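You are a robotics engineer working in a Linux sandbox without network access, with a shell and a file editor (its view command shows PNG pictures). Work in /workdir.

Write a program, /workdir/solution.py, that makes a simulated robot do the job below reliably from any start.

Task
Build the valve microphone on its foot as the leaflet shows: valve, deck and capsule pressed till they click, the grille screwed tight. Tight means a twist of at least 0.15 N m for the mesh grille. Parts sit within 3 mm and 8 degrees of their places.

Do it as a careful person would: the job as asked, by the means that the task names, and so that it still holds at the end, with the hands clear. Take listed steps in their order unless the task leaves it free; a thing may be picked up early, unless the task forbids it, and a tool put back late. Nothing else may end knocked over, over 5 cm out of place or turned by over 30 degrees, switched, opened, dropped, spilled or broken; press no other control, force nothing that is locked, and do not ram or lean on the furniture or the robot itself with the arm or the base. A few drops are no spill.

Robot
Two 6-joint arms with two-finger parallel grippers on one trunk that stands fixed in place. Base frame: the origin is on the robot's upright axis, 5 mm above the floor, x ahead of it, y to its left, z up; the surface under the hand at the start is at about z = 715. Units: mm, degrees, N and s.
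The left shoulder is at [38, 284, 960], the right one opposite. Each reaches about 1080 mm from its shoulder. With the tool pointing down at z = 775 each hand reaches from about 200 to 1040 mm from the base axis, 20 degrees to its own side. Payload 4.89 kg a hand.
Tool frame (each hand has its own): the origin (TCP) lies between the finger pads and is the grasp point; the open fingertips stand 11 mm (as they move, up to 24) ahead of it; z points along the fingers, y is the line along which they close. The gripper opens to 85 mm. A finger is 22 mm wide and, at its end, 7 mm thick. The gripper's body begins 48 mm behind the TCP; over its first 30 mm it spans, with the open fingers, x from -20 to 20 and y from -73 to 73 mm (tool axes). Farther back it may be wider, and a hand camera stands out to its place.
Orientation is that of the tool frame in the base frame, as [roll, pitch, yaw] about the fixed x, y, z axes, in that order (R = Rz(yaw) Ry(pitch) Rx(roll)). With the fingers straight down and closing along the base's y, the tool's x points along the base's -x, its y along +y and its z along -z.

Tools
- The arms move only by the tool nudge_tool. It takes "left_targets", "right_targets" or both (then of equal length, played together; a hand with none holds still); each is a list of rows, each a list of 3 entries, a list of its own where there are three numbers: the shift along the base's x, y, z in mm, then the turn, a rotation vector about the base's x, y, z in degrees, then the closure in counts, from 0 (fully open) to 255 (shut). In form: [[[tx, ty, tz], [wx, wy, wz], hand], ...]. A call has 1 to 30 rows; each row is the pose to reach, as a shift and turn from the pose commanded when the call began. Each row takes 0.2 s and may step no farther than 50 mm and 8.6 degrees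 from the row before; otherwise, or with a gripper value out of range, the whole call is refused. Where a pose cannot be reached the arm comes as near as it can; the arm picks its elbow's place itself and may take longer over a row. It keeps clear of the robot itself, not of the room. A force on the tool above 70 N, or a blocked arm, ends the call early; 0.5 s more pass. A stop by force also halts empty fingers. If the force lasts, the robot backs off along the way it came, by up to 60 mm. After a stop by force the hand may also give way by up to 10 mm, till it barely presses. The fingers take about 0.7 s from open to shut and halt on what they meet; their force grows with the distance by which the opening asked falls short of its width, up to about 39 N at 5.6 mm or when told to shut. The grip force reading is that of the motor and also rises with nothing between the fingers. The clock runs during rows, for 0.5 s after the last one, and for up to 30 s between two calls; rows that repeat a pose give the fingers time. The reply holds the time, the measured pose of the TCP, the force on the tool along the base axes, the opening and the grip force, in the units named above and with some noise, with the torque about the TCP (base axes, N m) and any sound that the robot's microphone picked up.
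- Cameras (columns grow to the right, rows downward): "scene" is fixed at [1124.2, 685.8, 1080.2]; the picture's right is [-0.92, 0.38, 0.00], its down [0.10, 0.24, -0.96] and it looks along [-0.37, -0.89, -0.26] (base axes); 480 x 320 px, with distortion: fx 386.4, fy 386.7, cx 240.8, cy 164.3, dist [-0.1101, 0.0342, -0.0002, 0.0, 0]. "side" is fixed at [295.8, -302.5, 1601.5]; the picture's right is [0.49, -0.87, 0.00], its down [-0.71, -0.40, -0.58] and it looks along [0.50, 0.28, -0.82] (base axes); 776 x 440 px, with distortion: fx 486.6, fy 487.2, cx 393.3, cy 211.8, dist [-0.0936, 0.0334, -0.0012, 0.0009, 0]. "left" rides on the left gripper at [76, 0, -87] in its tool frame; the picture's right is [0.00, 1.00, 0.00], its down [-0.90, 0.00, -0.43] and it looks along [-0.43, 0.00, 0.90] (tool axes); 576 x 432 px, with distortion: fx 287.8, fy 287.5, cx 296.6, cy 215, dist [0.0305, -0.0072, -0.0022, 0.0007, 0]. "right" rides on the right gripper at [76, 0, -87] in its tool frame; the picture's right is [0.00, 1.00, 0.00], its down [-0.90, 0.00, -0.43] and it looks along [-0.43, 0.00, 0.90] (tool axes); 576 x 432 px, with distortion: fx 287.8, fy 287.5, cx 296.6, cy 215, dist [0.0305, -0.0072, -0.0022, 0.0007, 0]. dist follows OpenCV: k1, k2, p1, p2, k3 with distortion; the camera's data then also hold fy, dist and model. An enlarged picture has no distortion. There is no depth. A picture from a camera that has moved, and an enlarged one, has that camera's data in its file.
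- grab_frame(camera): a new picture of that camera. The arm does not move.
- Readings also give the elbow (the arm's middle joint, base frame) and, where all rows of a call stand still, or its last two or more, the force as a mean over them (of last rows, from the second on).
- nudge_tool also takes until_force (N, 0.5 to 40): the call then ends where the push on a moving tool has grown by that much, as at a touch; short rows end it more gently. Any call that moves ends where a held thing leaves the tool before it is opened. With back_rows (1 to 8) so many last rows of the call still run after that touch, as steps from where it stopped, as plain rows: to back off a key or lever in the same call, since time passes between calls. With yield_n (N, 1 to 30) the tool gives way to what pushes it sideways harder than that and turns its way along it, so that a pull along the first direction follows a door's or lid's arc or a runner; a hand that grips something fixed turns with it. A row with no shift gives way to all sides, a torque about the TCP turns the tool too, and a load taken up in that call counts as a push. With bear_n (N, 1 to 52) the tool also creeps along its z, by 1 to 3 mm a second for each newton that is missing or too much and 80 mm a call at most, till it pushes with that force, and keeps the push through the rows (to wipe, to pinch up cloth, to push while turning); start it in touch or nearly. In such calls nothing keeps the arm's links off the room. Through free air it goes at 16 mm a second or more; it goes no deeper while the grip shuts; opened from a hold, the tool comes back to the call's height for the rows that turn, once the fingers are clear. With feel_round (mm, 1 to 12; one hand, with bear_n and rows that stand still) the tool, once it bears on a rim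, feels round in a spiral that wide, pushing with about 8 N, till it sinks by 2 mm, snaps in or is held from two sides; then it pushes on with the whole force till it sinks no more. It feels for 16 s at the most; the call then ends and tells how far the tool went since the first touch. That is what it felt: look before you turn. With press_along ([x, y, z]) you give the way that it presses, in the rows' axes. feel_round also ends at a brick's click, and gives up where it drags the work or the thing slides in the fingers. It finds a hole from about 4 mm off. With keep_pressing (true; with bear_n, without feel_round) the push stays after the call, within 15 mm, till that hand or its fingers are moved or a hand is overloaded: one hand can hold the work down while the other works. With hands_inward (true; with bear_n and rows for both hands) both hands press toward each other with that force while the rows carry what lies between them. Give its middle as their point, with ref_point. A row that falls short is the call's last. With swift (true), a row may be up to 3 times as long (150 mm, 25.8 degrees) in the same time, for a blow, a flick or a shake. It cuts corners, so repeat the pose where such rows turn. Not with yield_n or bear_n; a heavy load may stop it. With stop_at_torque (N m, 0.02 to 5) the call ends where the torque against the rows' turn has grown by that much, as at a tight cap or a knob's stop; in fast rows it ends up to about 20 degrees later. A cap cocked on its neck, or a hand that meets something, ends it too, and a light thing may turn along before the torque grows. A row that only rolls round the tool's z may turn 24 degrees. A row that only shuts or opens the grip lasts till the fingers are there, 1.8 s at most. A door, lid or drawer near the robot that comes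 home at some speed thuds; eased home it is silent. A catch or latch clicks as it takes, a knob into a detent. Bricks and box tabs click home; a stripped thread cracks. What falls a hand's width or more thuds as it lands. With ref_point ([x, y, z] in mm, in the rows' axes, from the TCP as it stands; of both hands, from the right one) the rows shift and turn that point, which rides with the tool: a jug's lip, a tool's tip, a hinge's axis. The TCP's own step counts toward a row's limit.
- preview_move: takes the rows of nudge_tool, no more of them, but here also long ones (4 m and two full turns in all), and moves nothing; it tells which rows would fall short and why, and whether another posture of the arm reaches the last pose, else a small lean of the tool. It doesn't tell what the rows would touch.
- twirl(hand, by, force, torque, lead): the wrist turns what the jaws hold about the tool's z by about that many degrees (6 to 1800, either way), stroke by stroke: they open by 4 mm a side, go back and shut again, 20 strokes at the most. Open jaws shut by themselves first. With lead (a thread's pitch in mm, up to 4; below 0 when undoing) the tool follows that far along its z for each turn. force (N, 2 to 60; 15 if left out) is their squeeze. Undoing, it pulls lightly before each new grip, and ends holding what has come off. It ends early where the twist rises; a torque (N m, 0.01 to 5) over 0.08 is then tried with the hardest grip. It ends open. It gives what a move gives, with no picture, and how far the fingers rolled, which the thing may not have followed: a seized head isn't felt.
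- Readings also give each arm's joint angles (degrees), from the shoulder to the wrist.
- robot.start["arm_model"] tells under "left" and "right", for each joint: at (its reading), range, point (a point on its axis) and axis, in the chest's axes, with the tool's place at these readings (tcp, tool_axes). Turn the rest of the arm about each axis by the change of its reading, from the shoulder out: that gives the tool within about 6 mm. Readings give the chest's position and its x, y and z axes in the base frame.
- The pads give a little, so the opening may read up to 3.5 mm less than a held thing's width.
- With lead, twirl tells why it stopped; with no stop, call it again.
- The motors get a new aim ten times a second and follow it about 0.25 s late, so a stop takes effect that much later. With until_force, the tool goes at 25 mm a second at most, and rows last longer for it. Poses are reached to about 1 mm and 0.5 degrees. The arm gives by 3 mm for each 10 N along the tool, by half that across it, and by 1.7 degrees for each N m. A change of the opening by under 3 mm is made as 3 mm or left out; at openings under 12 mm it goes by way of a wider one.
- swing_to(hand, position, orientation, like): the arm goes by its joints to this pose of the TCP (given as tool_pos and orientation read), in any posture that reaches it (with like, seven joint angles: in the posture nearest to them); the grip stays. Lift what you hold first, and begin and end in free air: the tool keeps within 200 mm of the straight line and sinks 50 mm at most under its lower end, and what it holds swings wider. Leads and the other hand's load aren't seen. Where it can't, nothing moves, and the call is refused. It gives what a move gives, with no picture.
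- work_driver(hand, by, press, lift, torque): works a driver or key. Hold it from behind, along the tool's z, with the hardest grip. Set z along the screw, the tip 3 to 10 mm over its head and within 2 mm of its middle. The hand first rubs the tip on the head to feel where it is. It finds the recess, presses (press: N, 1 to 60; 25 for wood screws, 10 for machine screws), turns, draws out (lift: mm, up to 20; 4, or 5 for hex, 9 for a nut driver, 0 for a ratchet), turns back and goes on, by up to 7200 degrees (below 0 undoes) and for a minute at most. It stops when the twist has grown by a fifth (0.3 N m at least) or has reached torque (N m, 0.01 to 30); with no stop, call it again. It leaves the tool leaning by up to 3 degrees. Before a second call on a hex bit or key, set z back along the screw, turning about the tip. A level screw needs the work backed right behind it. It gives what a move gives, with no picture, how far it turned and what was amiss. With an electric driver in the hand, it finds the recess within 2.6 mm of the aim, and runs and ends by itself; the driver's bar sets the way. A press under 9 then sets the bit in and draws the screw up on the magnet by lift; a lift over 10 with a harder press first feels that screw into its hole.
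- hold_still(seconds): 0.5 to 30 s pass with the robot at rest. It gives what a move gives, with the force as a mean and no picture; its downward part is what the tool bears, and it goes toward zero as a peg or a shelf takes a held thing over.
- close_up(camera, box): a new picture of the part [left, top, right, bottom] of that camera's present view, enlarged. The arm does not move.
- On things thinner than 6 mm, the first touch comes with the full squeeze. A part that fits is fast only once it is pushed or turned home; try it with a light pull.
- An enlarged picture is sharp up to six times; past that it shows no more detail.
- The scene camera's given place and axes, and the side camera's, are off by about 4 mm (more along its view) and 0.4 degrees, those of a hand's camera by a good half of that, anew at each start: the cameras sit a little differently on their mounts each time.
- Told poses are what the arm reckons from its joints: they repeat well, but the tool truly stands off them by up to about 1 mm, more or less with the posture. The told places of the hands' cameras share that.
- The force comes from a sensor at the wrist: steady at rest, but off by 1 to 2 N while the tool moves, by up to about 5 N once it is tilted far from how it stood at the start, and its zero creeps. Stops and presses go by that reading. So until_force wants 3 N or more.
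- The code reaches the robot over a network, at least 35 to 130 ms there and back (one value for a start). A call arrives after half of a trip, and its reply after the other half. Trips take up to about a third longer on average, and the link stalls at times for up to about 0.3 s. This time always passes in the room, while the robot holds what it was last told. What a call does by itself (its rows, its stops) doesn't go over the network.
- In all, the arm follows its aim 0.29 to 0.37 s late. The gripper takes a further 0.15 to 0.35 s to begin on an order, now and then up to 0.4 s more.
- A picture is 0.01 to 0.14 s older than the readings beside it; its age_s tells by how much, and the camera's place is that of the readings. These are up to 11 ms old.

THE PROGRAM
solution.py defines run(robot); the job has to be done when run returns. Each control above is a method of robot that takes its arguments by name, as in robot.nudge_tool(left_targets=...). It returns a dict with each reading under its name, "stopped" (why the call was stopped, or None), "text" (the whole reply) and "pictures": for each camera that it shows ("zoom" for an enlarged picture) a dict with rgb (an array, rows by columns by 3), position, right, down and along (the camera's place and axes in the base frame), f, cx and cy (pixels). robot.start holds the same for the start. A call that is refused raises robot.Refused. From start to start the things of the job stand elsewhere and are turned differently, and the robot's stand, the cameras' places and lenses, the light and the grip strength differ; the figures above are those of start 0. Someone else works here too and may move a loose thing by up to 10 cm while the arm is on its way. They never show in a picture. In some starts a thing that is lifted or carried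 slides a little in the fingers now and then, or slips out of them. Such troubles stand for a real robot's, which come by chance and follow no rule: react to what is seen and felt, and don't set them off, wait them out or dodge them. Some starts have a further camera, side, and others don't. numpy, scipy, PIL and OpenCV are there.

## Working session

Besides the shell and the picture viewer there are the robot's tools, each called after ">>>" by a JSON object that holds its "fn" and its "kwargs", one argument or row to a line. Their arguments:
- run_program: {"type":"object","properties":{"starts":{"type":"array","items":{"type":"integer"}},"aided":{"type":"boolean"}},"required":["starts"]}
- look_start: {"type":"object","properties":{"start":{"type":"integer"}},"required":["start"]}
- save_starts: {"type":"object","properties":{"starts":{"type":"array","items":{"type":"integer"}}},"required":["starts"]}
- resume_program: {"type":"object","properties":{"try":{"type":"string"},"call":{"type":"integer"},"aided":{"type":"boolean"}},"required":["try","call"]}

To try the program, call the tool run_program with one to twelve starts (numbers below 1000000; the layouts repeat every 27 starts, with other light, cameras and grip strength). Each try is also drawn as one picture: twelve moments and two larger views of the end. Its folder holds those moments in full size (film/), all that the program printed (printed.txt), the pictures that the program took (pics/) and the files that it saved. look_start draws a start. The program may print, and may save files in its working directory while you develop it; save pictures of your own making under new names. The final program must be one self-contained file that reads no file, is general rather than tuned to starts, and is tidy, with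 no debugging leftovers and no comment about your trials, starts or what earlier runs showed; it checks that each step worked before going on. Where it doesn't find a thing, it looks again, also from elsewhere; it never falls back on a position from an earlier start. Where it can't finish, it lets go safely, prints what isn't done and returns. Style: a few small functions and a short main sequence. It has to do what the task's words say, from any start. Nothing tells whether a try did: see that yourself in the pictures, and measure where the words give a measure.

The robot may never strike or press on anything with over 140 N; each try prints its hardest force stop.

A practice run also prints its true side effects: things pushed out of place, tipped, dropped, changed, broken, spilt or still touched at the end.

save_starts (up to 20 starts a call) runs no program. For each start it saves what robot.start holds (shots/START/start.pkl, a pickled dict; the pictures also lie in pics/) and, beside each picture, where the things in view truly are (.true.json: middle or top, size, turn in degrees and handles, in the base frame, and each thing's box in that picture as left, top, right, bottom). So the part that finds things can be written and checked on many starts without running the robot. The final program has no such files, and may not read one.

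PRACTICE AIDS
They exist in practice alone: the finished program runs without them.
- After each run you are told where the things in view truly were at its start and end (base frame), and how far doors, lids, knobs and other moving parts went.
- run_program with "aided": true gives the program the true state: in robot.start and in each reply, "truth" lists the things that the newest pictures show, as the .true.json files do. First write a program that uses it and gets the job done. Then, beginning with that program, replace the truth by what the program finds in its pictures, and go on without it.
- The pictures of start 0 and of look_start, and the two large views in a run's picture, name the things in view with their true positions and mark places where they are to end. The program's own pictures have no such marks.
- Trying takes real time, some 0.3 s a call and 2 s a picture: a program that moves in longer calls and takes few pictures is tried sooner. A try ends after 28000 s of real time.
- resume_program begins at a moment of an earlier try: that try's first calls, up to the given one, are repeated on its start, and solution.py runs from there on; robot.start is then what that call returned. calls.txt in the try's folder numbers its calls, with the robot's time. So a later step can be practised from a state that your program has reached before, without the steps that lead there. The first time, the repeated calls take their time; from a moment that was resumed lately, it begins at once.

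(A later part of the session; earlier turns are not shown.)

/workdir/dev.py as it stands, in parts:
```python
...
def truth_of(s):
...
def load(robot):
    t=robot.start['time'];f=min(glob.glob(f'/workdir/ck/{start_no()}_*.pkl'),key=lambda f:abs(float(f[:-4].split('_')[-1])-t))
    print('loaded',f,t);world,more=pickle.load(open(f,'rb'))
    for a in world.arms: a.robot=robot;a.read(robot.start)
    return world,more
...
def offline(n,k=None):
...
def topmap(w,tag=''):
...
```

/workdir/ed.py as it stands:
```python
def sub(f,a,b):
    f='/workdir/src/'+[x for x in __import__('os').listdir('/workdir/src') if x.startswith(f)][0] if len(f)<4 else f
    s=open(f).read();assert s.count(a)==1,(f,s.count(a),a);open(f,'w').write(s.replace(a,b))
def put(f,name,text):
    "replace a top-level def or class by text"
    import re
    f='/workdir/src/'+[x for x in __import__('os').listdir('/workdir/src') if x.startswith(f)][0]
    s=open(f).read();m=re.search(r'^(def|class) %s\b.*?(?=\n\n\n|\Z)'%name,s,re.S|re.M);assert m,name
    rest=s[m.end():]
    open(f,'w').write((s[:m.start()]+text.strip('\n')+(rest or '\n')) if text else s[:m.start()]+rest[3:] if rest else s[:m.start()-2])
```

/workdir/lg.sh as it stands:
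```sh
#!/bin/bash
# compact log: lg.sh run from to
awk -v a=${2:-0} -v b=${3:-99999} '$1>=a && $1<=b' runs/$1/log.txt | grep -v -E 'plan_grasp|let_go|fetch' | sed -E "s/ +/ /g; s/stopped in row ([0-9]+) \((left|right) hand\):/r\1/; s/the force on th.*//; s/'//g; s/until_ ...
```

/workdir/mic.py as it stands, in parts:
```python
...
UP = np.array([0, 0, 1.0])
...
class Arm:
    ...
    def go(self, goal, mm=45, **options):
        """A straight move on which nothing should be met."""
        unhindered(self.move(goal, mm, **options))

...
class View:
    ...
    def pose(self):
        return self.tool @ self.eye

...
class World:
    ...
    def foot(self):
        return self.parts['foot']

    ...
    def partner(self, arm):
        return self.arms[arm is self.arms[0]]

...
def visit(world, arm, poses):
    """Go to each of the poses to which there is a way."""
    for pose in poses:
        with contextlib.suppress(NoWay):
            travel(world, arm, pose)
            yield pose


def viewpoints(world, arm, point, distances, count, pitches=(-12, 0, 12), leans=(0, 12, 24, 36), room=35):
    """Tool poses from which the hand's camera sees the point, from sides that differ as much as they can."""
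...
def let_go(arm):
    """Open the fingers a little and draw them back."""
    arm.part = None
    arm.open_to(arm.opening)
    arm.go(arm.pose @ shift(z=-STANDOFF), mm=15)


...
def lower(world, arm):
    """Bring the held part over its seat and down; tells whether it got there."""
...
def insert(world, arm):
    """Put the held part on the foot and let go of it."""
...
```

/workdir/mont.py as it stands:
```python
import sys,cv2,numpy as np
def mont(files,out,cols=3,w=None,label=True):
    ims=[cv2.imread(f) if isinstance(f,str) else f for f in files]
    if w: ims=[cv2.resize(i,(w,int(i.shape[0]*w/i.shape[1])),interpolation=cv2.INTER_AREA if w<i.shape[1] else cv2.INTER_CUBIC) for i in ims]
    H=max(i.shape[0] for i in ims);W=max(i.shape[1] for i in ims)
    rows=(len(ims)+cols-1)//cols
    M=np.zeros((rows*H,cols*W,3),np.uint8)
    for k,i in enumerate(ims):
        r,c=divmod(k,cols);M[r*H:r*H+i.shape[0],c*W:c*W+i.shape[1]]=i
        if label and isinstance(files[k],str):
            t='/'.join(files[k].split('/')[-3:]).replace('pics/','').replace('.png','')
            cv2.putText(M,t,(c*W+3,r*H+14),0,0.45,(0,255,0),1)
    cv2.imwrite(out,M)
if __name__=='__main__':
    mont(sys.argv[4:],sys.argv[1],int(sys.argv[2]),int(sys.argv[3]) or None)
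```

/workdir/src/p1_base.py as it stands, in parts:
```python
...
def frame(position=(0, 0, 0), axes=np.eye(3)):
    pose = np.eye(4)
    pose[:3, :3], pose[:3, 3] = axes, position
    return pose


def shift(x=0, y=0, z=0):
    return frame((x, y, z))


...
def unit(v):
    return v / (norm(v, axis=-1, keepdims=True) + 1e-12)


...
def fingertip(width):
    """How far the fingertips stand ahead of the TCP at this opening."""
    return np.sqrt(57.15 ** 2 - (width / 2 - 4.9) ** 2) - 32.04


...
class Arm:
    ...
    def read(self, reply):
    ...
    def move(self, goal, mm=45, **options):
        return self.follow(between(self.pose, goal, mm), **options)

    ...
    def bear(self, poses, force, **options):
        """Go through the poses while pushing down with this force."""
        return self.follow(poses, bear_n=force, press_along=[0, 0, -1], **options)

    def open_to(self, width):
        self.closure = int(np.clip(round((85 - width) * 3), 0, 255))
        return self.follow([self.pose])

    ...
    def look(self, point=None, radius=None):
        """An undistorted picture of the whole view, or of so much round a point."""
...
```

```bash
cd /workdir && for r in 030 031 035; do echo == $r; cat runs/${r}_start0/printed.txt | cut -c1-150 | head -40; done; W=150 ./lg.sh 029_start5 186 215; cat dev.py | head -60
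```

```text
== 030
3 -0.1 [-0.1 -0.5  3.1] [0.11 0.01 0.02] 0 None
6 -0.9 [-0.3 -0.2  6.2] [0.09 0.   0.02] 0 None
9 -1.3 [-0.5 -0.2  9.3] [0.17 0.04 0.02] 0 None
12 -1.9 [ 0.3 -0.3 12.1] [0.12 0.02 0.02] 0 None
15 -2.8 [-0.1  0.3 15.3] [ 0.15 -0.03  0.01] 0 None
18 -4.5 [ 0.   0.2 16.8] [0.15 0.04 0.02] 0 None
22 -4.8 [-0.6 -0.1 21.7] [0.1  0.09 0.03] 0 None
26 -5.4 [-1.6  1.8 26.5] [0.19 0.11 0.03] 0 None
30 -5.7 [-2.4  0.8 29.7] [0.18 0.14 0.02] 0 None
== 031
1.0722871121378992 [813.56 -58.15 726.59]
free 9.770879283003591 [[ 0.   -0.    1.  ]
 [-0.7  -0.33 90.73]]
3 [812.1 -56.6 888.9] [0.4 0.5 2.8] 1
6 [812.4 -56.7 888.3] [0.4 0.9 5.8] 1
9 [812.5 -56.8 887.5] [0.2 0.5 8.6] 1
12 [811.9 -57.6 886.9] [ 0.4  1.  11.8] 1
15 [812.5 -57.1 886. ] [ 0.5  0.7 14.8] 1
20 [812.4 -57.7 883.8] [ 1.   1.2 20. ] 1
25 [813.4 -57.5 883.2] [ 1.6  0.5 24.4] 1
30 [813.7 -57.3 882.8] [ 2.3  1.1 29.7] 1
36 [814.2 -57.2 882.5] [ 0.8  0.7 36.2] 1
44 [814.8 -57.8 881.6] [ 1.6  0.6 43.4] 1
52 [815.7 -58.3 881.5] [ 0.6  1.4 52.5] 1
4.923363759959738
== 035
[-0. -0.  1.] [-0.  0.  1.]
depth 2.7791948334487415 [0.5 1.2 1. ]
3 2.9 [0.4 1.  3.1] 1
6 3.5 [0.2 0.9 4.9] 1
9 3.8 [-0.7  1.   8.8] 1
12 4.4 [-1.2  1.5 10.9] 1
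18 5.3 [-0.9  1.4 18. ] 1
24 7.1 [-2.5  2.4 24.1] 1
 188 271.2 fit#38 examine valve 2 0.79 [0.37 0.38 0.14] [0.73 -0.13 0.] sw -0.14
 188 271.2 = grip(tilt 0 cost 6)
 188 271.2 pick left valve grip(tilt 0 cost 6)
 191 276.4 fit#39 pick valve 1 0.85 [-0.03 0.25 0.03] [-0.07 0.03 0.] sw -0.10
 191 276.4 fit#41 pick valve 3 0.79 [-0.01 0.13 0.11] [0.02 0.05 0.] sw -0.31
 196 285.0 fit#42 check_hold valve 1 0.64 [-0.03 -0.18 -0.39] [-1.36 0.44 -0.] sw -0.85
 196 285.0 fit#43 check_hold valve 1 0.65 [0.32 -0.19 -0.88] [-1.45 0.45 -0.] sw -0.39
 196 285.0 insert left
 196 285.0 lower left
 199 289.4 fit#44 check_hold valve 1 0.71 [-0.11 -0.2 -0.19] [-1.29 0.09 0.] sw -0.43
 199 289.4 fit#45 check_hold valve 1 0.72 [-0.05 -0.2 -0.28] [-1.36 0.08 0.] sw -0.31
 200 289.4 fit#46 check_foot foot 1 0.75 [-0.05 0.21 0.01] [-0. -0. -0.29] sw 0.00
 202 292.7 fit#47 check_hold valve 1 0.65 [-0.18 -0.18 -0.18] [-1.13 0.24 0.] sw -0.31
 202 292.7 fit#48 check_hold valve 1 0.65 [-0.19 -0.18 -0.19] [-1.18 0.27 0.] sw -0.29
 203 292.7 fit#49 check_foot foot 1 0.70 [0.05 -0.02 -0.15] [-0. -0. 0.03] sw -0.00
 205 296.0 > l {uf: 4} [865.5,231.4,841.1] F [0.9,0.0,0.8] M [-0.01,0.12,0.01] w 17.1 r7 
 205 296.0 = 1.00
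 207 298.8 check_seat left valve
 208 298.8 fit#50 check_seat valve 1 0.87 [-0.43 -0.31 0.52] [-0. -0.23 0.] sw -0.24
 208 298.8 = 1.05
 208 298.8 press left valve
 212 307.8 > l {bear_n: 12} [866.0,230.5,864.9] F [0.3,0.2,10.8] M [-0.01,0.07,0.03] w 0.0 
 213 310.5 > l {bear_n: 20} [866.0,230.4,864.9] F [-0.8,0.7,19.4] M [-0.01,0.17,0.01] w 0.0 
 214 313.2 > l {bear_n: 28} [866.5,230.4,864.8] F [-0.4,0.6,27.5] M [0.0,0.11,0.0] w 0.0 
 215 315.9 > l {bear_n: 36} [867.3,230.6,864.2] F [0.8,-0.5,35.9] M [-0.07,0.07,-0.02] w 0.0 
import os,re,pickle,glob,json,numpy as np,cv2
import mic
from mic import *
np.set_printoptions(suppress=True,linewidth=200,precision=2)
def start_no(): return int(re.search(r'start(\d+)',os.getcwd()).group(1))
def short(n): return {'windscreen':'foam'}.get(n.split()[-1],n.split()[-1])
def truth_of(s):
    th={}
    for f in glob.glob(f'/workdir/shots/{s}/pics/*.true.json'):
        for t in json.load(open(f))['things']: th[short(t['name'])]=t
    f=f'/workdir/runs/008_start{s}/out.pkl'
    if os.path.exists(f):
        for k,t in pickle.load(open(f,'rb'))[0].items(): th.setdefault(short(k),t)
    if s in(7,15): th['foot']['centre']=list(th['foot']['centre']);th['foot']['size']=[{7:118,15:112}[s]]
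    return th
N=[0]
def show(view,parts,tag,hiders=(),width=None):
    im=(np.sqrt(view.rgb[...,::-1]/255)*255).astype('u1').copy()
    for p in parts:
        e=visible_edges(p,view,hiders,width)
        if len(e)==0: continue
        uv,n=view.trace(inv(view.pose)@p.pose,e)
        for q in uv: cv2.circle(im,tuple(np.round(q*16).astype(int).clip(-9999,99999).tolist()),10,(0,255,0),-1,cv2.LINE_AA,4)
    cv2.putText(im,tag,(3,14),0,.5,(0,255,255),1)
    os.makedirs('dbg',exist_ok=True);N[0]+=1;cv2.imwrite(f'dbg/{N[0]:03d}_{tag.split()[0]}.jpg',im)
def aim(arm,point,axes,distance):
    "tool pose with these axes whose camera looks at point"
    return frame(point-axes[:3,:3]@(arm.eye[:3,3]+distance*arm.eye[:3,2]),axes[:3,:3])
class Count:
    "robot proxy that knows the time of the last reply"
    def __init__(s,r): s.r=r;s.start=r.start;s.Refused=r.Refused;s.n=0
    def __getattr__(s,k):
        f=getattr(s.r,k)
        def g(**a): s.n+=1;return f(**a)
        return g
def save(robot,world,tag,*more):
    r=robot.hold_still(seconds=.5)
    for a in world.arms: a.robot=None
    os.makedirs('/workdir/ck',exist_ok=True)
    pickle.dump((world,more),open(f'/workdir/ck/{start_no()}_{r["time"]}.pkl','wb'))
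    for a in world.arms: a.robot=robot
    print('CHECKPOINT',tag,'call',robot.n,'t',r['time'],flush=True)
def load(robot):
    t=robot.start['time'];f=min(glob.glob(f'/workdir/ck/{start_no()}_*.pkl'),key=lambda f:abs(float(f[:-4].split('_')[-1])-t))
    print('loaded',f,t);world,more=pickle.load(open(f,'rb'))
    for a in world.arms: a.robot=robot;a.read(robot.start)
    return world,more
def _get(v):
    d={k:x for k,x in v.__dict__.items() if k in('rgb','matrix','tool','eye','f','centre','size')};d['rgb']=cv2.imencode('.png',v.rgb)[1];return d
def _lget(l): return l.args
def _lset(l,a): l.__dict__.update(a) if isinstance(a,dict) else l.__init__(*a)
_linit=Lathe.__init__
def _linit2(l,*a): _linit(l,*a);l.args=a
Lathe.__init__=_linit2;Lathe.__getstate__=_lget;Lathe.__setstate__=_lset
def _set(v,d): v.__dict__.update(d);v.rgb=cv2.imdecode(d['rgb'],1)
View.__getstate__=_get;View.__setstate__=_set
def _cget(c): return {k:x for k,x in c.__dict__.items() if k!='field'}
def _cset(c,d): c.__dict__.update(d);c.field=ndimage.distance_transform_edt(~c.solid,c.CELL).astype('f4')
Clutter.__getstate__=_cget;Clutter.__setstate__=_cset
def _aget(a): return {k:x for k,x in a.__dict__.items() if k!='robot'}
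```

```bash
cd /workdir && python3 - <<'E'
import json,glob
for n in (0,7,8,3,5,15):
    for f in sorted(glob.glob(f'shots/{n}/pics/*.true.json')):
        d=json.load(open(f))
        L=d if isinstance(d,list) else d.get('things',d)
        got=[t for t in L if 'valve' in str(t.get('name','')).lower() or 'card' in str(t.get('name','')).lower()]
        if len(got)>=2:
            for t in got: print(n,{k:v for k,v in t.items() if k!='box'})
            break
E
```

```text
0 {'name': 'round circuit card', 'centre': [714.0, 28.0, 723.0], 'size': [43.0, 43.0, 15.0], 'yaw': -38.0, 'tilt': 0, 'foot_top_z': [715.0, 730.0]}
0 {'name': 'miniature valve', 'centre': [884.0, 16.0, 751.0], 'size': [19.0, 19.0, 48.0], 'yaw': -134.0, 'tilt': 0, 'foot_top_z': [727.0, 775.0]}
7 {'name': 'round circuit card', 'centre': [937.0, 546.0, 727.0], 'size': [40.0, 40.0, 14.0], 'yaw': -47.0, 'tilt': 0, 'foot_top_z': [720.0, 734.0]}
7 {'name': 'miniature valve', 'centre': [901.0, 371.0, 755.0], 'size': [18.0, 18.0, 46.0], 'yaw': -132.0, 'tilt': 0, 'foot_top_z': [732.0, 777.0]}
8 {'name': 'round circuit card', 'centre': [914.0, 26.0, 733.0], 'size': [37.0, 37.0, 13.0], 'yaw': -69.0, 'tilt': 0, 'foot_top_z': [727.0, 740.0]}
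8 {'name': 'miniature valve', 'centre': [807.0, 16.0, 748.0], 'size': [17.0, 17.0, 42.0], 'yaw': -131.0, 'tilt': 0, 'foot_top_z': [727.0, 769.0]}
3 {'name': 'round circuit card', 'centre': [740.0, 140.0, 738.0], 'size': [41.0, 41.0, 15.0], 'yaw': 80.0, 'tilt': 18, 'foot_top_z': [724.0, 753.0]}
3 {'name': 'miniature valve', 'centre': [874.0, 36.0, 761.0], 'size': [19.0, 19.0, 47.0], 'yaw': -174.0, 'tilt': 0, 'foot_top_z': [737.0, 784.0]}
5 {'name': 'round circuit card', 'centre': [1081.0, 325.0, 728.0], 'size': [38.0, 38.0, 13.0], 'yaw': -33.0, 'tilt': 26, 'foot_top_z': [712.0, 744.0]}
5 {'name': 'miniature valve', 'centre': [940.0, 305.0, 747.0], 'size': [17.0, 17.0, 43.0], 'yaw': -136.0, 'tilt': 0, 'foot_top_z': [725.0, 768.0]}
15 {'name': 'round circuit card', 'centre': [1062.0, 258.0, 729.0], 'size': [38.0, 38.0, 14.0], 'yaw': -164.0, 'tilt': 0, 'foot_top_z': [723.0, 736.0]}
15 {'name': 'miniature valve', 'centre': [913.0, 306.0, 744.0], 'size': [17.0, 17.0, 43.0], 'yaw': -135.0, 'tilt': 0, 'foot_top_z': [723.0, 766.0]}
```

```bash
cd /workdir && grep -h -E "examine (valve|card)|pick (valve|card) 3" runs/029_start[058]/log.txt | sed -E 's/ +/ /g' | cut -c1-110 | head -20; sed -n 60,100p dev.py
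cat > ex4.py <<'E'
from dev import *
def tv(r):
    return [(t['centre'],t['tilt'],t['yaw']) for t in r.get('truth',[]) if 'valve' in t['name'] or 'card' in t['name']]
def run(robot):
    w,_=pickle.load(open('/workdir/ck/0_270.8.pkl','rb'))
    for a in w.arms: a.robot=robot;a.read(robot.start)
    arm=w.builder;h=w.partner(arm);arm.closure=255;arm.opening=30;arm.clicks_owed=1
    w.foot.pose[:3,3]=[813.56,-58.15,726.59]
    arm.move(shift(z=-12)@arm.pose,mm=2.5,until_force=4)
    let_go(arm)
    v=w.parts['valve'];v.pose=w.foot.pose@shift(z=84.5*w.size)
    pt=v.pose[:3,3]+UP*15
    spots=viewpoints(w,h,pt,(240,280),999,(60,70),(0,),25)
    spots.sort(key=lambda p:abs(unit((p@h.eye)[:3,3]-pt)[2]-0.1))
    for _ in visit(w,h,spots[:8]): break
    print('eye dir',unit((h.pose@h.eye)[:3,3]-pt))
    k=[0]
    def shot(tag):
        vw=h.look(pt,30);k[0]+=1
        im=np.ascontiguousarray(vw.rgb[...,::-1]);cv2.putText(im,tag,(3,20),0,.7,(0,255,255),2);cv2.imwrite('c%d.png'%k[0],im)
        print(tag,arm.pose[:3,3],arm.force,arm.torque,arm.clicks_owed)
    shot('free')
    arm.open_to(0)
    g=frame(v.pose[:3,3]+UP*(v.height+fingertip(0)),arm.pose[:3,:3]);print('goal',g[:3,3],g[:3,2])
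    arm.go(shift(z=5)@g,mm=10);arm.move(shift(z=-8)@g,mm=2.5,until_force=4)
    for f in (10,20,35,52):
        for _ in range(2): arm.bear([shift(z=arm.pose[2,3]-g[2,3])@g]*8,f)
        shot('%d N'%f)
    arm.go(shift(z=10)@g,mm=5);shot('released')
E
cat > solution.py <<'E'
import sys;sys.path.insert(0,'/workdir')
from ex4 import run
E
```

```text
 163 236.2 fit#21 examine card 2 0.79 [-0.32 0.16 0.59] [0.42 0. 0. ] sw -0.19
 166 243.9 fit#26 pick card 3 0.87 [-0.04 -0.05 0.14] [ 0.11 -0.05 -0.25] sw -0.21
 191 284.6 fit#38 examine valve 2 0.78 [-0.26 0.04 0.01] [-0.04 -0.75 0. ] sw 0.13
 194 291.0 fit#41 pick valve 3 0.77 [0.11 0.04 0.01] [-0.06 -0.04 0. ] sw -0.03
 259 462.5 fit#63 examine valve 2 0.69 [-0.12 0.48 0.77] [ 0.4 0.42 -0. ] sw 0.03
 262 470.0 fit#66 pick valve 3 0.66 [-0.18 -0.01 -0.19] [-0.09 0.17 -0. ] sw -0.33
 284 505.9 fit#73 examine valve 2 0.75 [ 0.03 0.2 -0.31] [ 0.09 -0.04 0. ] sw 0.51
 287 512.6 fit#76 pick valve 3 0.73 [ 0.04 0.04 -0. ] [ 0.12 -0.02 0. ] sw 0.43
 309 548.9 fit#83 examine valve 2 0.70 [-0.05 0.16 -0.24] [-0.01 -0.16 -0. ] sw 0.19
 312 555.8 fit#86 pick valve 3 0.67 [-0.09 0. 0.16] [-0.04 0.25 -0. ] sw 0.07
 334 591.0 fit#93 examine valve 2 0.74 [-0.14 -0.17 -0.15] [-0.37 0.1 0. ] sw 0.44
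 337 598.1 fit#96 pick valve 3 0.74 [-0.07 -0.01 0.12] [-0.04 0.05 -0. ] sw 0.30
 359 634.0 fit#103 examine valve 2 0.72 [ 0.03 -0.41 0.02] [-0.37 -0.31 0. ] sw 0.02
 362 641.3 fit#106 pick valve 3 0.74 [ 0.02 0.01 -0.09] [0. 0.12 0. ] sw 0.05
 384 678.2 fit#113 examine valve 2 0.76 [ 0.24 -0.28 0.23] [ 0.11 -0.24 0. ] sw 0.26
 387 685.3 fit#116 pick valve 3 0.74 [-0.12 -0.01 -0.24] [-0.09 0.08 -0. ] sw 0.23
 409 721.8 fit#123 examine valve 2 0.74 [ 0.2 0.79 -1.35] [-0.24 -0.09 -0. ] sw 0.65
 412 728.9 fit#126 pick valve 3 0.74 [0.06 0.01 0.2 ] [ 0.03 -0.08 0. ] sw 0.46
 160 219.1 fit#21 examine card 2 0.87 [ 0.45 -0.36 0.07] [-0.23 -1.06 -0. ] sw -0.16
 163 224.5 fit#26 pick card 3 0.91 [ 0.07 0.05 -0. ] [ 0.19 -0.05 0.13] sw -0.10
def _aget(a): return {k:x for k,x in a.__dict__.items() if k!='robot'}
Arm.__getstate__=_aget
def true_foot(T):
    v=T['valve'];return frame(v['centre'][:2]+[v['foot_top_z'][0]])@turn(z=v['yaw'])@shift(105)
def offline(n,k=None):
    w=pickle.load(open(f'/workdir/data/y{n}.pkl','rb'));m=pickle.load(open(f'/workdir/data/m{n}.pkl','rb'));w.margin=0
    for a,q in zip(w.arms,m['joints']): a.part=None;a.pose=chain(a.side,q)[0]
    w.builder=w.arms[m['k'] if k is None else k]
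    w.parts={k:Part(k,p.size,p.pose) for k,p in w.parts.items()};redraw(w)
    pose, half = w.board
    w.ground = cv2.convexHull(np.float32([*apply(pose, grid(1, 2) * (*half, 0)), *(part.middle for part in w.parts.values())])[:, :2].copy())
    for part in w.others(w.foot):
        up=part.pose[2,:3];part.pose=part.pose@turn(z=np.degrees(np.arctan2(up[1], up[0])))
    return w
def blame(w,arm,q,width,ignore):
    c,r=robot_balls(arm.side,q,width);d={'floor':w.floor(c)-r,'clutter':w.clutter.distance(c)-r-11}
    for p in w.parts.values():
        if p.name not in ignore: d[p.name]=p.distance(c)-r
    k=min(d,key=lambda k:d[k].min());i=d[k].argmin();return k,round(float(d[k][i]),1),int(r[i]),c[i].round().tolist()
def topmap(w,tag=''):
    h=w.clutter.solid.sum(-1)*10+w.clutter.CORNER[2]-w.table
    im=cv2.applyColorMap((h.clip(0,400)/400*255).astype('u1'),cv2.COLORMAP_JET);im[h<10]=40
    im=cv2.resize(im,None,fx=4,fy=4,interpolation=cv2.INTER_NEAREST)
    px=lambda p:tuple(((np.array(p[:2])-w.clutter.CORNER[:2]+5)*.4).astype(int)[::-1].tolist())
    if w.board: cv2.polylines(im,[np.array([px(p) for p in apply(w.board[0],grid(1,2)[[0,1,3,2]]*(*w.board[1],0))])],True,(200,200,200))
    for p in w.parts.values(): cv2.circle(im,px(p.middle),int(p.radius*.4),(255,255,255))
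    im=im[::-1,::-1].copy();H,W=im.shape[:2]
    for p in w.parts.values(): u,v=px(p.middle);cv2.putText(im,p.name[:3],(W-u+6,H-v),0,.35,(0,255,255))
    for y in range(-800,801,200): u,v=px((220,y));cv2.putText(im,str(y),(W-u-10,H-v),0,.35,(255,255,255))
    for x in range(400,1300,200): u,v=px((x,680));cv2.putText(im,str(x),(W-u,H-v),0,.35,(255,255,255))
    cv2.putText(im,tag,(130,20),0,.7,(255,255,255),2);return im[:,120:-40]
```

>>> {"fn": "resume_program", "kwargs": {
  "try": "029_start0",
  "call": 207
}}

```text
start 0: the program ran to its end; ended at 350 s after 22 calls; force stops 0; side effects: vm foot is still touched; picture: runs/036_start0/film.png
truly, at the start (base frame, mm): transformer can middle [974.0, 111.0, 727.0], turned -136.0 degrees; round circuit card middle [714.0, 28.0, 723.0], turned -38.0 degrees; trim ring middle [582.0, -246.0, 721.0], turned 54.0 degrees; body tube middle [667.0, -282.0, 760.0], turned 162.0 degrees; foam windscreen middle [829.0, -211.0, 755.0], turned -53.0 degrees; miniature valve middle [884.0, 16.0, 751.0], turned -134.0 degrees; capsule deck middle [877.0, 109.0, 736.0], turned 45.0 degrees; microphone capsule middle [996.0, 10.0, 737.0], turned 98.0 degrees; mesh grille middle [641.0, -57.0, 747.0], turned 158.0 degrees; coiled lead middle [828.0, -610.0, 1125.0], turned -44.0 degrees; yellow duster middle [724.0, -417.0, 733.0], its own corners [[660.0, -485.0, 716.0], [721.0, -399.0, 716.0], [838.0, -393.0, 716.0], [715.0, -520.0, 716.0]], 30% lying open; microphone foot middle [813.0, -59.0, 799.0], turned -134.0 degrees
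truly, at the end (base frame, mm): transformer can middle [815.0, -59.0, 792.0], turned -32.0 degrees; round circuit card middle [814.0, -60.0, 811.0], turned 46.0 degrees; trim ring middle [582.0, -246.0, 721.0], turned 54.0 degrees; body tube middle [667.0, -282.0, 760.0], turned 162.0 degrees; foam windscreen middle [830.0, -211.0, 755.0], turned -53.0 degrees; miniature valve middle [814.0, -60.0, 842.0], turned -74.0 degrees; capsule deck middle [877.0, 109.0, 736.0], turned 45.0 degrees; microphone capsule middle [997.0, 10.0, 737.0], turned 98.0 degrees; mesh grille middle [641.0, -57.0, 747.0], turned 158.0 degrees; microphone foot middle [814.0, -60.0, 799.0], turned -134.0 degrees; microphone job board middle [832.0, -77.0, 721.0], turned -134.0 degrees; capsule holder middle [958.0, -54.0, 732.0], turned -134.0 degrees; microphone leaflet middle [1106.0, -273.0, 848.0], turned -137.0 degrees; yellow duster middle [724.0, -417.0, 733.0], its own corners [[660.0, -485.0, 716.0], [721.0, -399.0, 716.0], [838.0, -393.0, 716.0], [715.0, -520.0, 716.0]], 30% lying open
eye dir [-0.96  0.26  0.11]
free [801.8 -67.6 909.1] [ 0.5  0.  -0.4] [ 0.04  0.08 -0.01] 1
goal [813.54 -58.2  890.14] [ 0.22  0.15 -0.96]
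10 N [813.4 -58.1 891.1] [-1.5  0.4 10.2] [ 0.24 -0.01  0.07] 1
20 N [813.8 -58.5 891. ] [-3.6  1.7 19.8] [ 0.39 -0.12  0.08] 1
35 N [814.1 -58.7 890.8] [-3.4  1.8 34.1] [ 0.59 -0.21  0.08] 1
52 N [814.3 -58.8 890.7] [-2.2 -0.1 52.6] [ 0.69 -0.42  0.05] 1
released [814.3 -58.6 891. ] [ 4.6 -4.1 36.7] [ 0.44 -0.41  0.09] 1
```

```bash
cd /workdir && python3 - <<'E'
from ed import *
sub('/workdir/ex4.py',"""g=frame(v.pose[:3,3]+UP*(v.height+fingertip(0)),arm.pose[:3,:3]);""","""g=frame(v.pose[:3,3]+UP*(v.height+fingertip(0)),Rotation.align_vectors([[0,0,-1]],[arm.pose[:3,2]])[0].as_matrix()@arm.pose[:3,:3]);arm.go(shift(z=30)@g);""")
sub('/workdir/ex4.py',"arm.go(shift(z=10)@g,mm=5)","arm.go(shift(z=45)@g,mm=10);arm.go(shift(z=25)@g)")
E
```

```text
(no output)
```

>>> {"fn": "resume_program", "kwargs": {
  "try": "029_start0",
  "call": 207
}}

```text
start 0: the program ran to its end; ended at 354 s after 24 calls; force stops 0; side effects: none; picture: runs/037_start0/film.png
truly, at the start (base frame, mm): transformer can middle [974.0, 111.0, 727.0], turned -136.0 degrees; round circuit card middle [714.0, 28.0, 723.0], turned -38.0 degrees; trim ring middle [582.0, -246.0, 721.0], turned 54.0 degrees; body tube middle [667.0, -282.0, 760.0], turned 162.0 degrees; foam windscreen middle [829.0, -211.0, 755.0], turned -53.0 degrees; miniature valve middle [884.0, 16.0, 751.0], turned -134.0 degrees; capsule deck middle [877.0, 109.0, 736.0], turned 45.0 degrees; microphone capsule middle [996.0, 10.0, 737.0], turned 98.0 degrees; mesh grille middle [641.0, -57.0, 747.0], turned 158.0 degrees; coiled lead middle [828.0, -610.0, 1125.0], turned -44.0 degrees; yellow duster middle [724.0, -417.0, 733.0], its own corners [[660.0, -485.0, 716.0], [721.0, -399.0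, 716.0], [838.0, -393.0, 716.0], [715.0, -520.0, 716.0]], 30% lying open; microphone foot middle [813.0, -59.0, 799.0], turned -134.0 degrees
truly, at the end (base frame, mm): transformer can middle [814.0, -59.0, 792.0], turned -32.0 degrees; round circuit card middle [813.0, -59.0, 812.0], turned 46.0 degrees; trim ring middle [582.0, -246.0, 721.0], turned 54.0 degrees; body tube middle [667.0, -282.0, 760.0], turned 162.0 degrees; foam windscreen middle [829.0, -211.0, 755.0], turned -53.0 degrees; miniature valve middle [813.0, -59.0, 831.0], turned -74.0 degrees; capsule deck middle [877.0, 109.0, 736.0], turned 45.0 degrees; microphone capsule middle [996.0, 10.0, 737.0], turned 98.0 degrees; mesh grille middle [641.0, -57.0, 747.0], turned 158.0 degrees; microphone foot middle [813.0, -59.0, 799.0], turned -134.0 degrees; microphone job board middle [831.0, -76.0, 721.0], turned -134.0 degrees; capsule holder middle [958.0, -53.0, 732.0], turned -134.0 degrees; microphone leaflet middle [1106.0, -273.0, 848.0], turned -137.0 degrees; yellow duster middle [724.0, -417.0, 733.0], its own corners [[660.0, -485.0, 716.0], [721.0, -399.0, 716.0], [838.0, -393.0, 716.0], [715.0, -520.0, 716.0]], 30% lying open
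eye dir [-0.96  0.26  0.1 ]
free [801.7 -67.5 909.4] [ 0.4 -0.2 -0.3] [0.06 0.06 0.  ] 1
goal [813.54 -58.2  890.14] [ 0. -0. -1.]
10 N [813.9 -58.6 886.6] [ 0.  -0.3 11.2] [ 0.01  0.01 -0.01] 1
20 N [813.2 -58.1 883.2] [ 1.1 -0.6 20.5] [-0.03  0.01  0.  ] 1
35 N [813.8 -58.1 882. ] [ 1.7 -2.7 35.4] [-0.05 -0.08  0.01] 1
52 N [813.9 -58.6 877.2] [-0.6  0.4 51.3] [ 0.03  0.01 -0.01] 0
released [813.4 -57.9 915.1] [ 0.4 -0.1 -0.1] [0.04 0.08 0.  ] 0
```

```bash
cd /workdir && python3 mont.py v/a.png 3 1500 runs/037_start0/c?.png
```

```text
(no output)
```

View /workdir/v/a.png

```text
read_image /workdir/v/a.png failed: ret.returncode=1, ret.stderr=b'convert: the picture is 4500x2264 pixels; each side may be at most 4096\n'
```

```bash
cd /workdir && python3 mont.py v/a.png 3 500 runs/037_start0/c?.png
```

```text
(no output)
```

View /workdir/v/a.png

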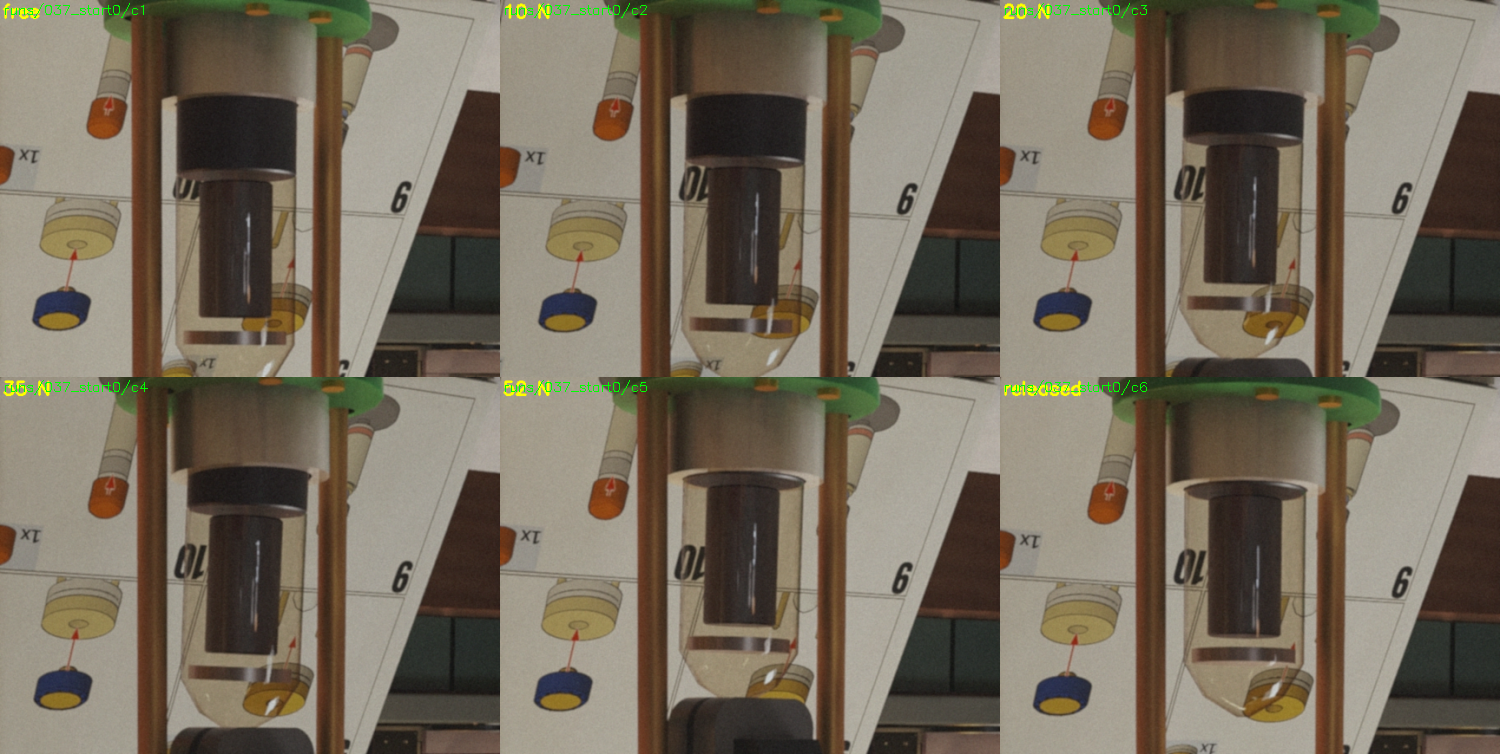

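```bash
cd /workdir
W=150 ./lg.sh 029_start2 120 190 | head -40; grep plan_grasp runs/029_start2/log.txt | sed -E 's/ +/ /g' | head -12;  echo; W=150 ./lg.sh 029_start5 355 420 | head -50
```

```text
 126 129.5 = 1.00
 126 129.5 left 0.9416380667790056 {foot: [767.0,225.0,793.0],tube: [798.0,-21.0,757.0],ring: [659.0,118.0,733.0],foam: [870.0,134.0,754.0],deck: [637
 127 161.1 CHECKPOINT can real 207
 127 161.1 ===== can
 127 161.1 = grip(tilt -90 cost 38)
 127 161.1 examine left can
 132 172.1 fit#4 examine can 2 0.72 [0.51 0.22 -0.48] [-0.72 0.55 0.] sw -2.18
 132 172.1 fit#6 examine can 2 0.76 [-0.55 0.21 0.5] [0.67 0.67 -0.] sw -2.03
 132 172.1 = grip(tilt 119 cost 29)
 132 172.1 pick left can grip(tilt 119 cost 29)
 135 179.0 fit#7 pick can 1 0.78 [0.42 0.34 -0.91] [0.33 -0.29 -0.] sw -1.15
 135 179.0 fit#9 pick can 3 0.70 [-0.09 0.14 0.01] [0.2 0.03 -0.] sw -1.87
 140 187.3 fit#10 check_hold can 1 0.78 [0.14 0.09 -0.13] [-0.4 -0.68 0.] sw -1.81
 140 187.3 fit#11 check_hold can 1 0.78 [0.1 0.09 -0.21] [-0.44 -0.69 0.] sw -1.88
 140 187.3 set_down left
 142 195.2 > l {uf: 4} [731.9,84.9,758.5] F [0.1,-0.3,1.5] M [0.07,0.11,0.04] w 19.6 r18 the force on t
 144 197.8 = grip(tilt 119 cost 27)
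 144 197.8 examine left can
 149 206.5 fit#13 examine can 2 0.79 [0.54 -0.03 -0.02] [-0.38 0.17 0.] sw -1.93
 149 206.5 fit#15 examine can 2 0.70 [-0.55 -0.03 0.02] [0.34 0.11 -0.] sw -2.01
 149 206.5 = grip(tilt 119 cost 27)
 149 206.5 pick left can grip(tilt 119 cost 27)
 152 214.5 fit#16 pick can 1 0.79 [0.13 0.3 -0.86] [0.2 -0.54 -0.] sw -1.24
 152 214.5 fit#18 pick can 3 0.65 [-0.29 0.12 -0.03] [0.05 -0.09 -0.] sw -1.81
 157 223.1 fit#19 check_hold can 1 0.68 [0.39 0.08 -0.24] [-0.46 -0.57 0.] sw -1.84
 157 223.1 fit#20 check_hold can 1 0.71 [0.33 0.07 -0.4] [-0.57 -0.51 0.] sw -1.84
 157 223.1 set_down left
 159 228.4 > l {uf: 4} [731.1,85.3,758.0] F [0.1,-0.2,2.2] M [0.03,0.13,0.02] w 19.6 r18 the force on t
 161 231.1 = grip(tilt 119 cost 27)
 161 231.1 examine left can
 166 239.7 fit#22 examine can 2 0.79 [-0.41 -0.04 0.25] [-0.14 0.16 -0.] sw -1.38
 166 239.7 fit#24 examine can 2 0.70 [0.41 -0.07 -0.26] [0.08 0.09 0.] sw -1.57
 166 239.7 = grip(tilt 119 cost 28)
 166 239.7 pick left can grip(tilt 119 cost 28)
 169 247.3 fit#25 pick can 1 0.77 [0.63 0.21 -0.18] [-0.03 -0.65 -0.] sw -0.94
 169 247.3 fit#27 pick can 3 0.72 [0.41 0.12 0.03] [-0.02 -0.15 -0.] sw -0.89
 174 255.8 fit#28 check_hold can 1 0.69 [0.36 0.11 0.05] [-0.34 -0.43 0.] sw -1.38
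 174 255.8 fit#29 check_hold can 1 0.69 [0.61 0.13 0.6] [-0.4 -0.43 0.] sw -0.98
 174 255.8 set_down left
 176 261.2 > l {uf: 4} [731.5,85.6,758.5] F [-0.3,-0.1,2.4] M [0.02,0.08,0.02] w 19.6 r18 the force on t
 127 161.1 plan_grasp left can
 132 172.1 plan_grasp left can
 132 172.1 plan_grasp left can
 132 172.1 plan_grasp left can
 144 197.8 plan_grasp left can
 149 206.5 plan_grasp left can
 149 206.5 plan_grasp left can
 149 206.5 plan_grasp left can
 161 231.1 plan_grasp left can
 166 239.7 plan_grasp left can
 166 239.7 plan_grasp left can
 166 239.7 plan_grasp left can

 355 556.8 CHECKPOINT grille real 574
 355 556.8 ===== grille
 355 556.8 = grip(tilt -164 cost 10)
 355 556.8 examine left grille
 360 566.9 fit#117 examine grille 2 0.56 [0.44 -0.48 1.06] [0.37 -0.29 -0.] sw -0.32
 360 566.9 = grip(tilt -164 cost 10)
 360 566.9 pick left grille grip(tilt -164 cost 10)
 363 573.1 fit#118 pick grille 1 0.55 [-0.15 0.16 -0.1] [-0.78 -0.76 -0.] sw -0.36
 363 573.1 fit#120 pick grille 3 0.53 [-0.02 0. -0.1] [-0.12 -0.27 -0.] sw -0.35
 368 582.4 fit#121 check_hold grille 1 0.58 [0.36 -0.11 0.16] [-0.03 -0.03 -0.] sw 0.15
 368 582.4 fit#122 check_hold grille 1 0.57 [0.71 -0.1 -0.14] [0. -0.02 -0.] sw -0.21
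 368 582.4 set_down left
 370 590.5 > l {uf: 4} [687.9,267.9,742.9] F [3.3,-1.3,-2.1] M [-0.12,0.26,-0.43] w 45.9 r16 the force on t
 372 593.3 = grip(tilt -164 cost 10)
 372 593.3 examine left grille
 377 603.1 fit#124 examine grille 2 0.46 [-8.34 8.83 -6.71] [0.92 -0.87 -0.] sw 3.86
 377 603.1 = grip(tilt 45 cost 25)
 377 603.1 pick left grille grip(tilt 45 cost 25)
 381 613.6 fit#125 pick grille 1 0.56 [0.39 -3.35 -1.02] [0. -0.28 -0.] sw 3.89
 381 613.6 fit#127 pick grille 3 0.38 [0.7 -0.3 0.22] [0.08 0.36 0.] sw 3.37
 386 622.9 fit#128 check_hold grille 1 0.57 [-0.45 -0.25 -0.12] [-0.51 -0.09 -0.] sw 4.40
 386 622.9 fit#129 check_hold grille 1 0.58 [-1.33 -0.21 -0.03] [-0.55 -0.02 0.] sw 3.71
 386 622.9 insert left
 386 622.9 lower left
 389 629.5 fit#130 check_hold grille 1 0.57 [-0.45 -0.11 -0.19] [-0.37 0.25 0.] sw 4.39
 389 629.5 fit#131 check_hold grille 1 0.59 [-1.41 -0.08 -0.1] [-0.42 0.26 0.] sw 3.74
 390 629.5 fit#132 check_foot foot 1 0.71 [0.15 0.25 -0.97] [-0. -0. -0.03] sw -0.00
 392 631.5 fit#133 check_hold grille 1 0.61 [-0.44 -0.12 -0.19] [-0.31 0.24 0.] sw 4.36
 392 631.5 fit#134 check_hold grille 1 0.57 [-1.36 -0.09 -0.1] [-0.37 0.24 0.] sw 3.72
 393 631.5 fit#135 check_foot foot 1 0.75 [-0.08 -0.14 -0.33] [-0. -0. 0.03] sw -0.00
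 395 634.2 > l {uf: 4} [853.6,231.7,900.8] F [4.2,-0.6,-0.3] M [-0.01,-0.2,-0.01] w 45.3 r5 
 396 635.6 > l {uf: 9} [853.6,231.7,900.8] F [1.5,-0.3,0.4] M [-0.04,-0.14,-0.04] w 45.3 r4 
 397 637.0 > l {uf: 9} [853.6,231.8,900.8] F [1.4,-0.2,0.7] M [-0.01,-0.19,-0.01] w 45.3 r4 
 398 654.3 > l {bear_n: 9,feel_round: 1.5} [853.7,231.3,900.7] F [-0.5,3.1,6.7] M [-0.04,-0.23,-0.04] w 45.3 
 399 655.8 > l {uf: 9} [853.5,231.2,900.7] F [1.0,0.3,0.1] M [-0.08,-0.16,-0.07] w 45.3 r4 
 400 673.1 > heard: pop l {bear_n: 9,feel_round: 3} [859.3,232.2,896.3] F [-5.5,-7.8,8.3] M [-0.31,-0.06,-0.11] w 44.7 
 401 674.6 > l {uf: 9} [859.1,231.8,896.0] F [-1.0,0.1,3.0] M [0.0,-0.08,-0.06] w 44.7 r5 
 401 674.6 = 1.00
 402 676.3 > heard: snap l {} [859.0,231.8,895.9] F [0.5,0.1,-0.2] M [-0.03,-0.05,-0.08] w 57.6 
 403 677.8 check_seat left grille
 404 677.8 fit#136 check_seat grille 1 0.74 [-0.5 0.06 -0.88] [-0.03 -0.42 0.] sw 3.49
 404 677.8 screw left grille
 409 698.8 > heard: pop l {bear_n: 3,stop_at_torque: 0.08} [870.1,236.7,900.1] F [-3.4,8.5,2.5] M [0.28,0.23,0.0] w 45.3 
 413 711.6 > l {bear_n: 3,stop_at_torque: 0.08} [868.9,228.2,898.8] F [1.8,1.6,0.2] M [0.01,0.19,-0.04] w 45.9 r7 the torque grew by the amount asked;
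 417 718.2 > l {bear_n: 9} [872.6,232.7,897.7] F [8.6,8.3,9.6] M [0.18,-0.12,-0.08] w 45.6 
 418 719.5 > l {bear_n: 9} [871.7,231.6,897.9] F [9.3,8.7,9.7] M [0.28,-0.2,-0.1] w 45.6 
 419 720.8 > l {bear_n: 9} [870.7,230.7,898.1] F [9.8,6.7,10.5] M [0.21,-0.14,-0.1] w 45.6 
 420 722.1 > l {bear_n: 9} [871.1,231.1,897.8] F [9.2,5.1,8.5] M [0.01,-0.01,-0.07] w 45.6 
```

```bash
cd /workdir && ls runs/029_start2/dbg | head -20 | tr '\n' ' '; python3 mont.py v/a.png 4 400 runs/029_start2/dbg/{003,006,010,012}_* runs/029_start5/dbg/{117,123,124,128}_*; python3 - <<'E'
from dev import *
print(truth_of(2)['can'],truth_of(5)['grille'])
E
```

```text
001_find_foot_foot.jpg 002_find_foot_foot.jpg 003_examine_can.jpg 004_examine_can.jpg 005_examine_can.jpg 006_examine_can.jpg 007_pick_can.jpg 008_pick_can.jpg 009_pick_can.jpg 010_check_hold_can.jpg 011_check_hold_can.jpg 012_examine_can.jpg 013_examine_can.jpg 014_examine_can.jpg 015_examine_can.jpg 016_pick_can.jpg 017_pick_can.jpg 018_pick_can.jpg 019_check_hold_can.jpg 020_check_hold_can.jpg {'name': 'transformer can', 'centre': [950.0, 403.0, 727.0], 'size': [20.0, 20.0, 21.0], 'yaw': 88.0, 'tilt': 90, 'foot_top_z': [715.0, 739.0], 'box': [282, 312, 294, 330]} {'name': 'mesh grille', 'centre': [605.0, 71.0, 738.0], 'size': [46.0, 46.0, 48.0], 'yaw': 111.0, 'tilt': 180, 'foot_top_z': [714.0, 762.0], 'box': [-1, 165, 48, 205]}
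```

View /workdir/v/a.png

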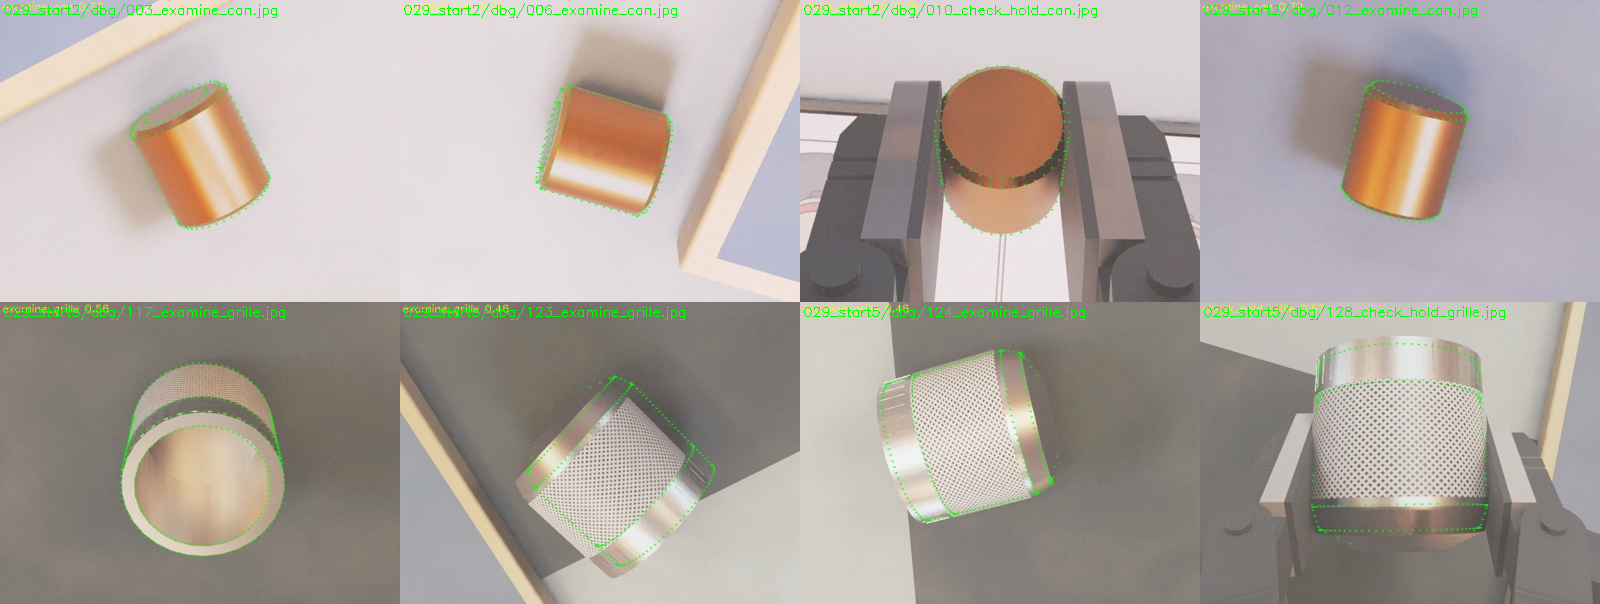

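```bash
cd /workdir && cat t9.py t10.py; ls data | tr '\n' ' '; python3 - <<'E'
from dev import *
ims=[topmap(offline(n),str(n)) for n in (1,6,9,11,16,4)]
cv2.imwrite('v/a.png',np.vstack([np.hstack(ims[:3]),np.hstack(ims[3:])]))
E
```

```text
import sys,time
from dev import *
cv2.setNumThreads(1)
def desc(part,g):
    if not g: return '-'
    z=g.pose[:3,2];return '%d/%d(%.0f)'%(np.degrees(np.arccos(-z[2]))*np.sign(-g.pose[2,0]+1e-9),np.degrees(np.arccos(-(part.pose@g.pose)[2,2])),g.cost)
for n in map(int,sys.argv[1:]):
    w=pickle.load(open(f'data/y{n}.pkl','rb'));m=pickle.load(open(f'data/m{n}.pkl','rb'));w.margin=0;t=time.time()
    for a,q in zip(w.arms,m['joints']): a.part=None;a.pose=chain(a.side,q)[0]
    w.builder=b=w.arms[m['k']];h=w.partner(b);b.pose=frame((300,b.side*350,1200))@DOWN
    w.parts={k:Part(k,p.size,p.pose) for k,p in w.parts.items()};redraw(w)
    pose, half = w.board
    w.ground = cv2.convexHull(np.float32([*apply(pose, grid(1, 2) * (*half, 0)), *(part.middle for part in w.parts.values())])[:, :2].copy())
    out=[];built=()
    for name in SEATS:
        part=w.parts[name];up=part.pose[2,:3];part.pose=part.pose@turn(z=np.degrees(np.arctan2(up[1], up[0])));part.spin_known=name=='card'
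        g=plan_grasp(w,b,part,seats(w,part));s=name[:4]+' '+desc(part,g)
        if not g:
            for a in (b,h):
                for tl in ((0,),(90,-90)):
                    g=g or plan_grasp(w,a,part,stands(w,a,part,tl))
                    if g: break
                if g: break
            s+=f' {a.name}{tl[0]} '+desc(part,g);q=placed(part,stands(w,a,part,tl)[0]);s+=' @%s '%q.pose[:2,3].round()+desc(q,plan_grasp(w,b,q,seats(w,q)))
        if name=='grille':
            part.pose=seats(w,part)[0];st=plan_stroke(w,b,part)[1];s+=' stroke %d t%d'%(len(st),np.degrees(np.arccos(-st[0][2,2])))
        out.append(s);built+=(name,);del w.parts[name];w.parts['foot']=Part('foot',w.size,w.foot.pose,built)
    print(n,b.name,' | '.join(out),'%.0fs'%(time.time()-t),flush=True)
import sys
from dev import *
for spec in sys.argv[1:]:
    n,name=spec.split(':');w=offline(int(n));part=w.parts[name]
    print(spec,part.middle.round(),'axis',part.pose[:3,2],[int(norm((part.middle-arm_base(a.side))[:2])) for a in w.arms])
    for a in w.arms:
        res=[]
        for g in grips(part):
            P=part.pose@BEARINGS@g.pose;q=joints_for(a.side,P)
            for i in np.nonzero(~np.isnan(q[:,0]))[0]:
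                if P[i,2,2]<-.3: res.append((blame(w,a,q[i],g.width+OPENING,[name]),int(np.degrees(np.arccos(-P[i,2,2]*.99999))),q[i].round().tolist()))
        res.sort(key=lambda r:-r[0][1]);print('  ',a.name,len(res),*res[:2],sep='\n     ' if res else ' ')
m0.pkl m1.pkl m10.pkl m11.pkl m16.pkl m2.pkl m3.pkl m4.pkl m5.pkl m6.pkl m8.pkl m9.pkl w0.pkl w1.pkl w10.pkl w11.pkl w16.pkl w2.pkl w3.pkl w4.pkl w5.pkl w6.pkl w8.pkl w9.pkl x0.pkl x1.pkl x10.pkl x11.pkl x16.pkl x2.pkl x3.pkl x4.pkl x5.pkl x6.pkl x8.pkl x9.pkl y0.pkl y1.pkl y10.pkl y11.pkl y16.pkl y2.pkl y3.pkl y4.pkl y5.pkl y6.pkl y8.pkl y9.pkl 
```

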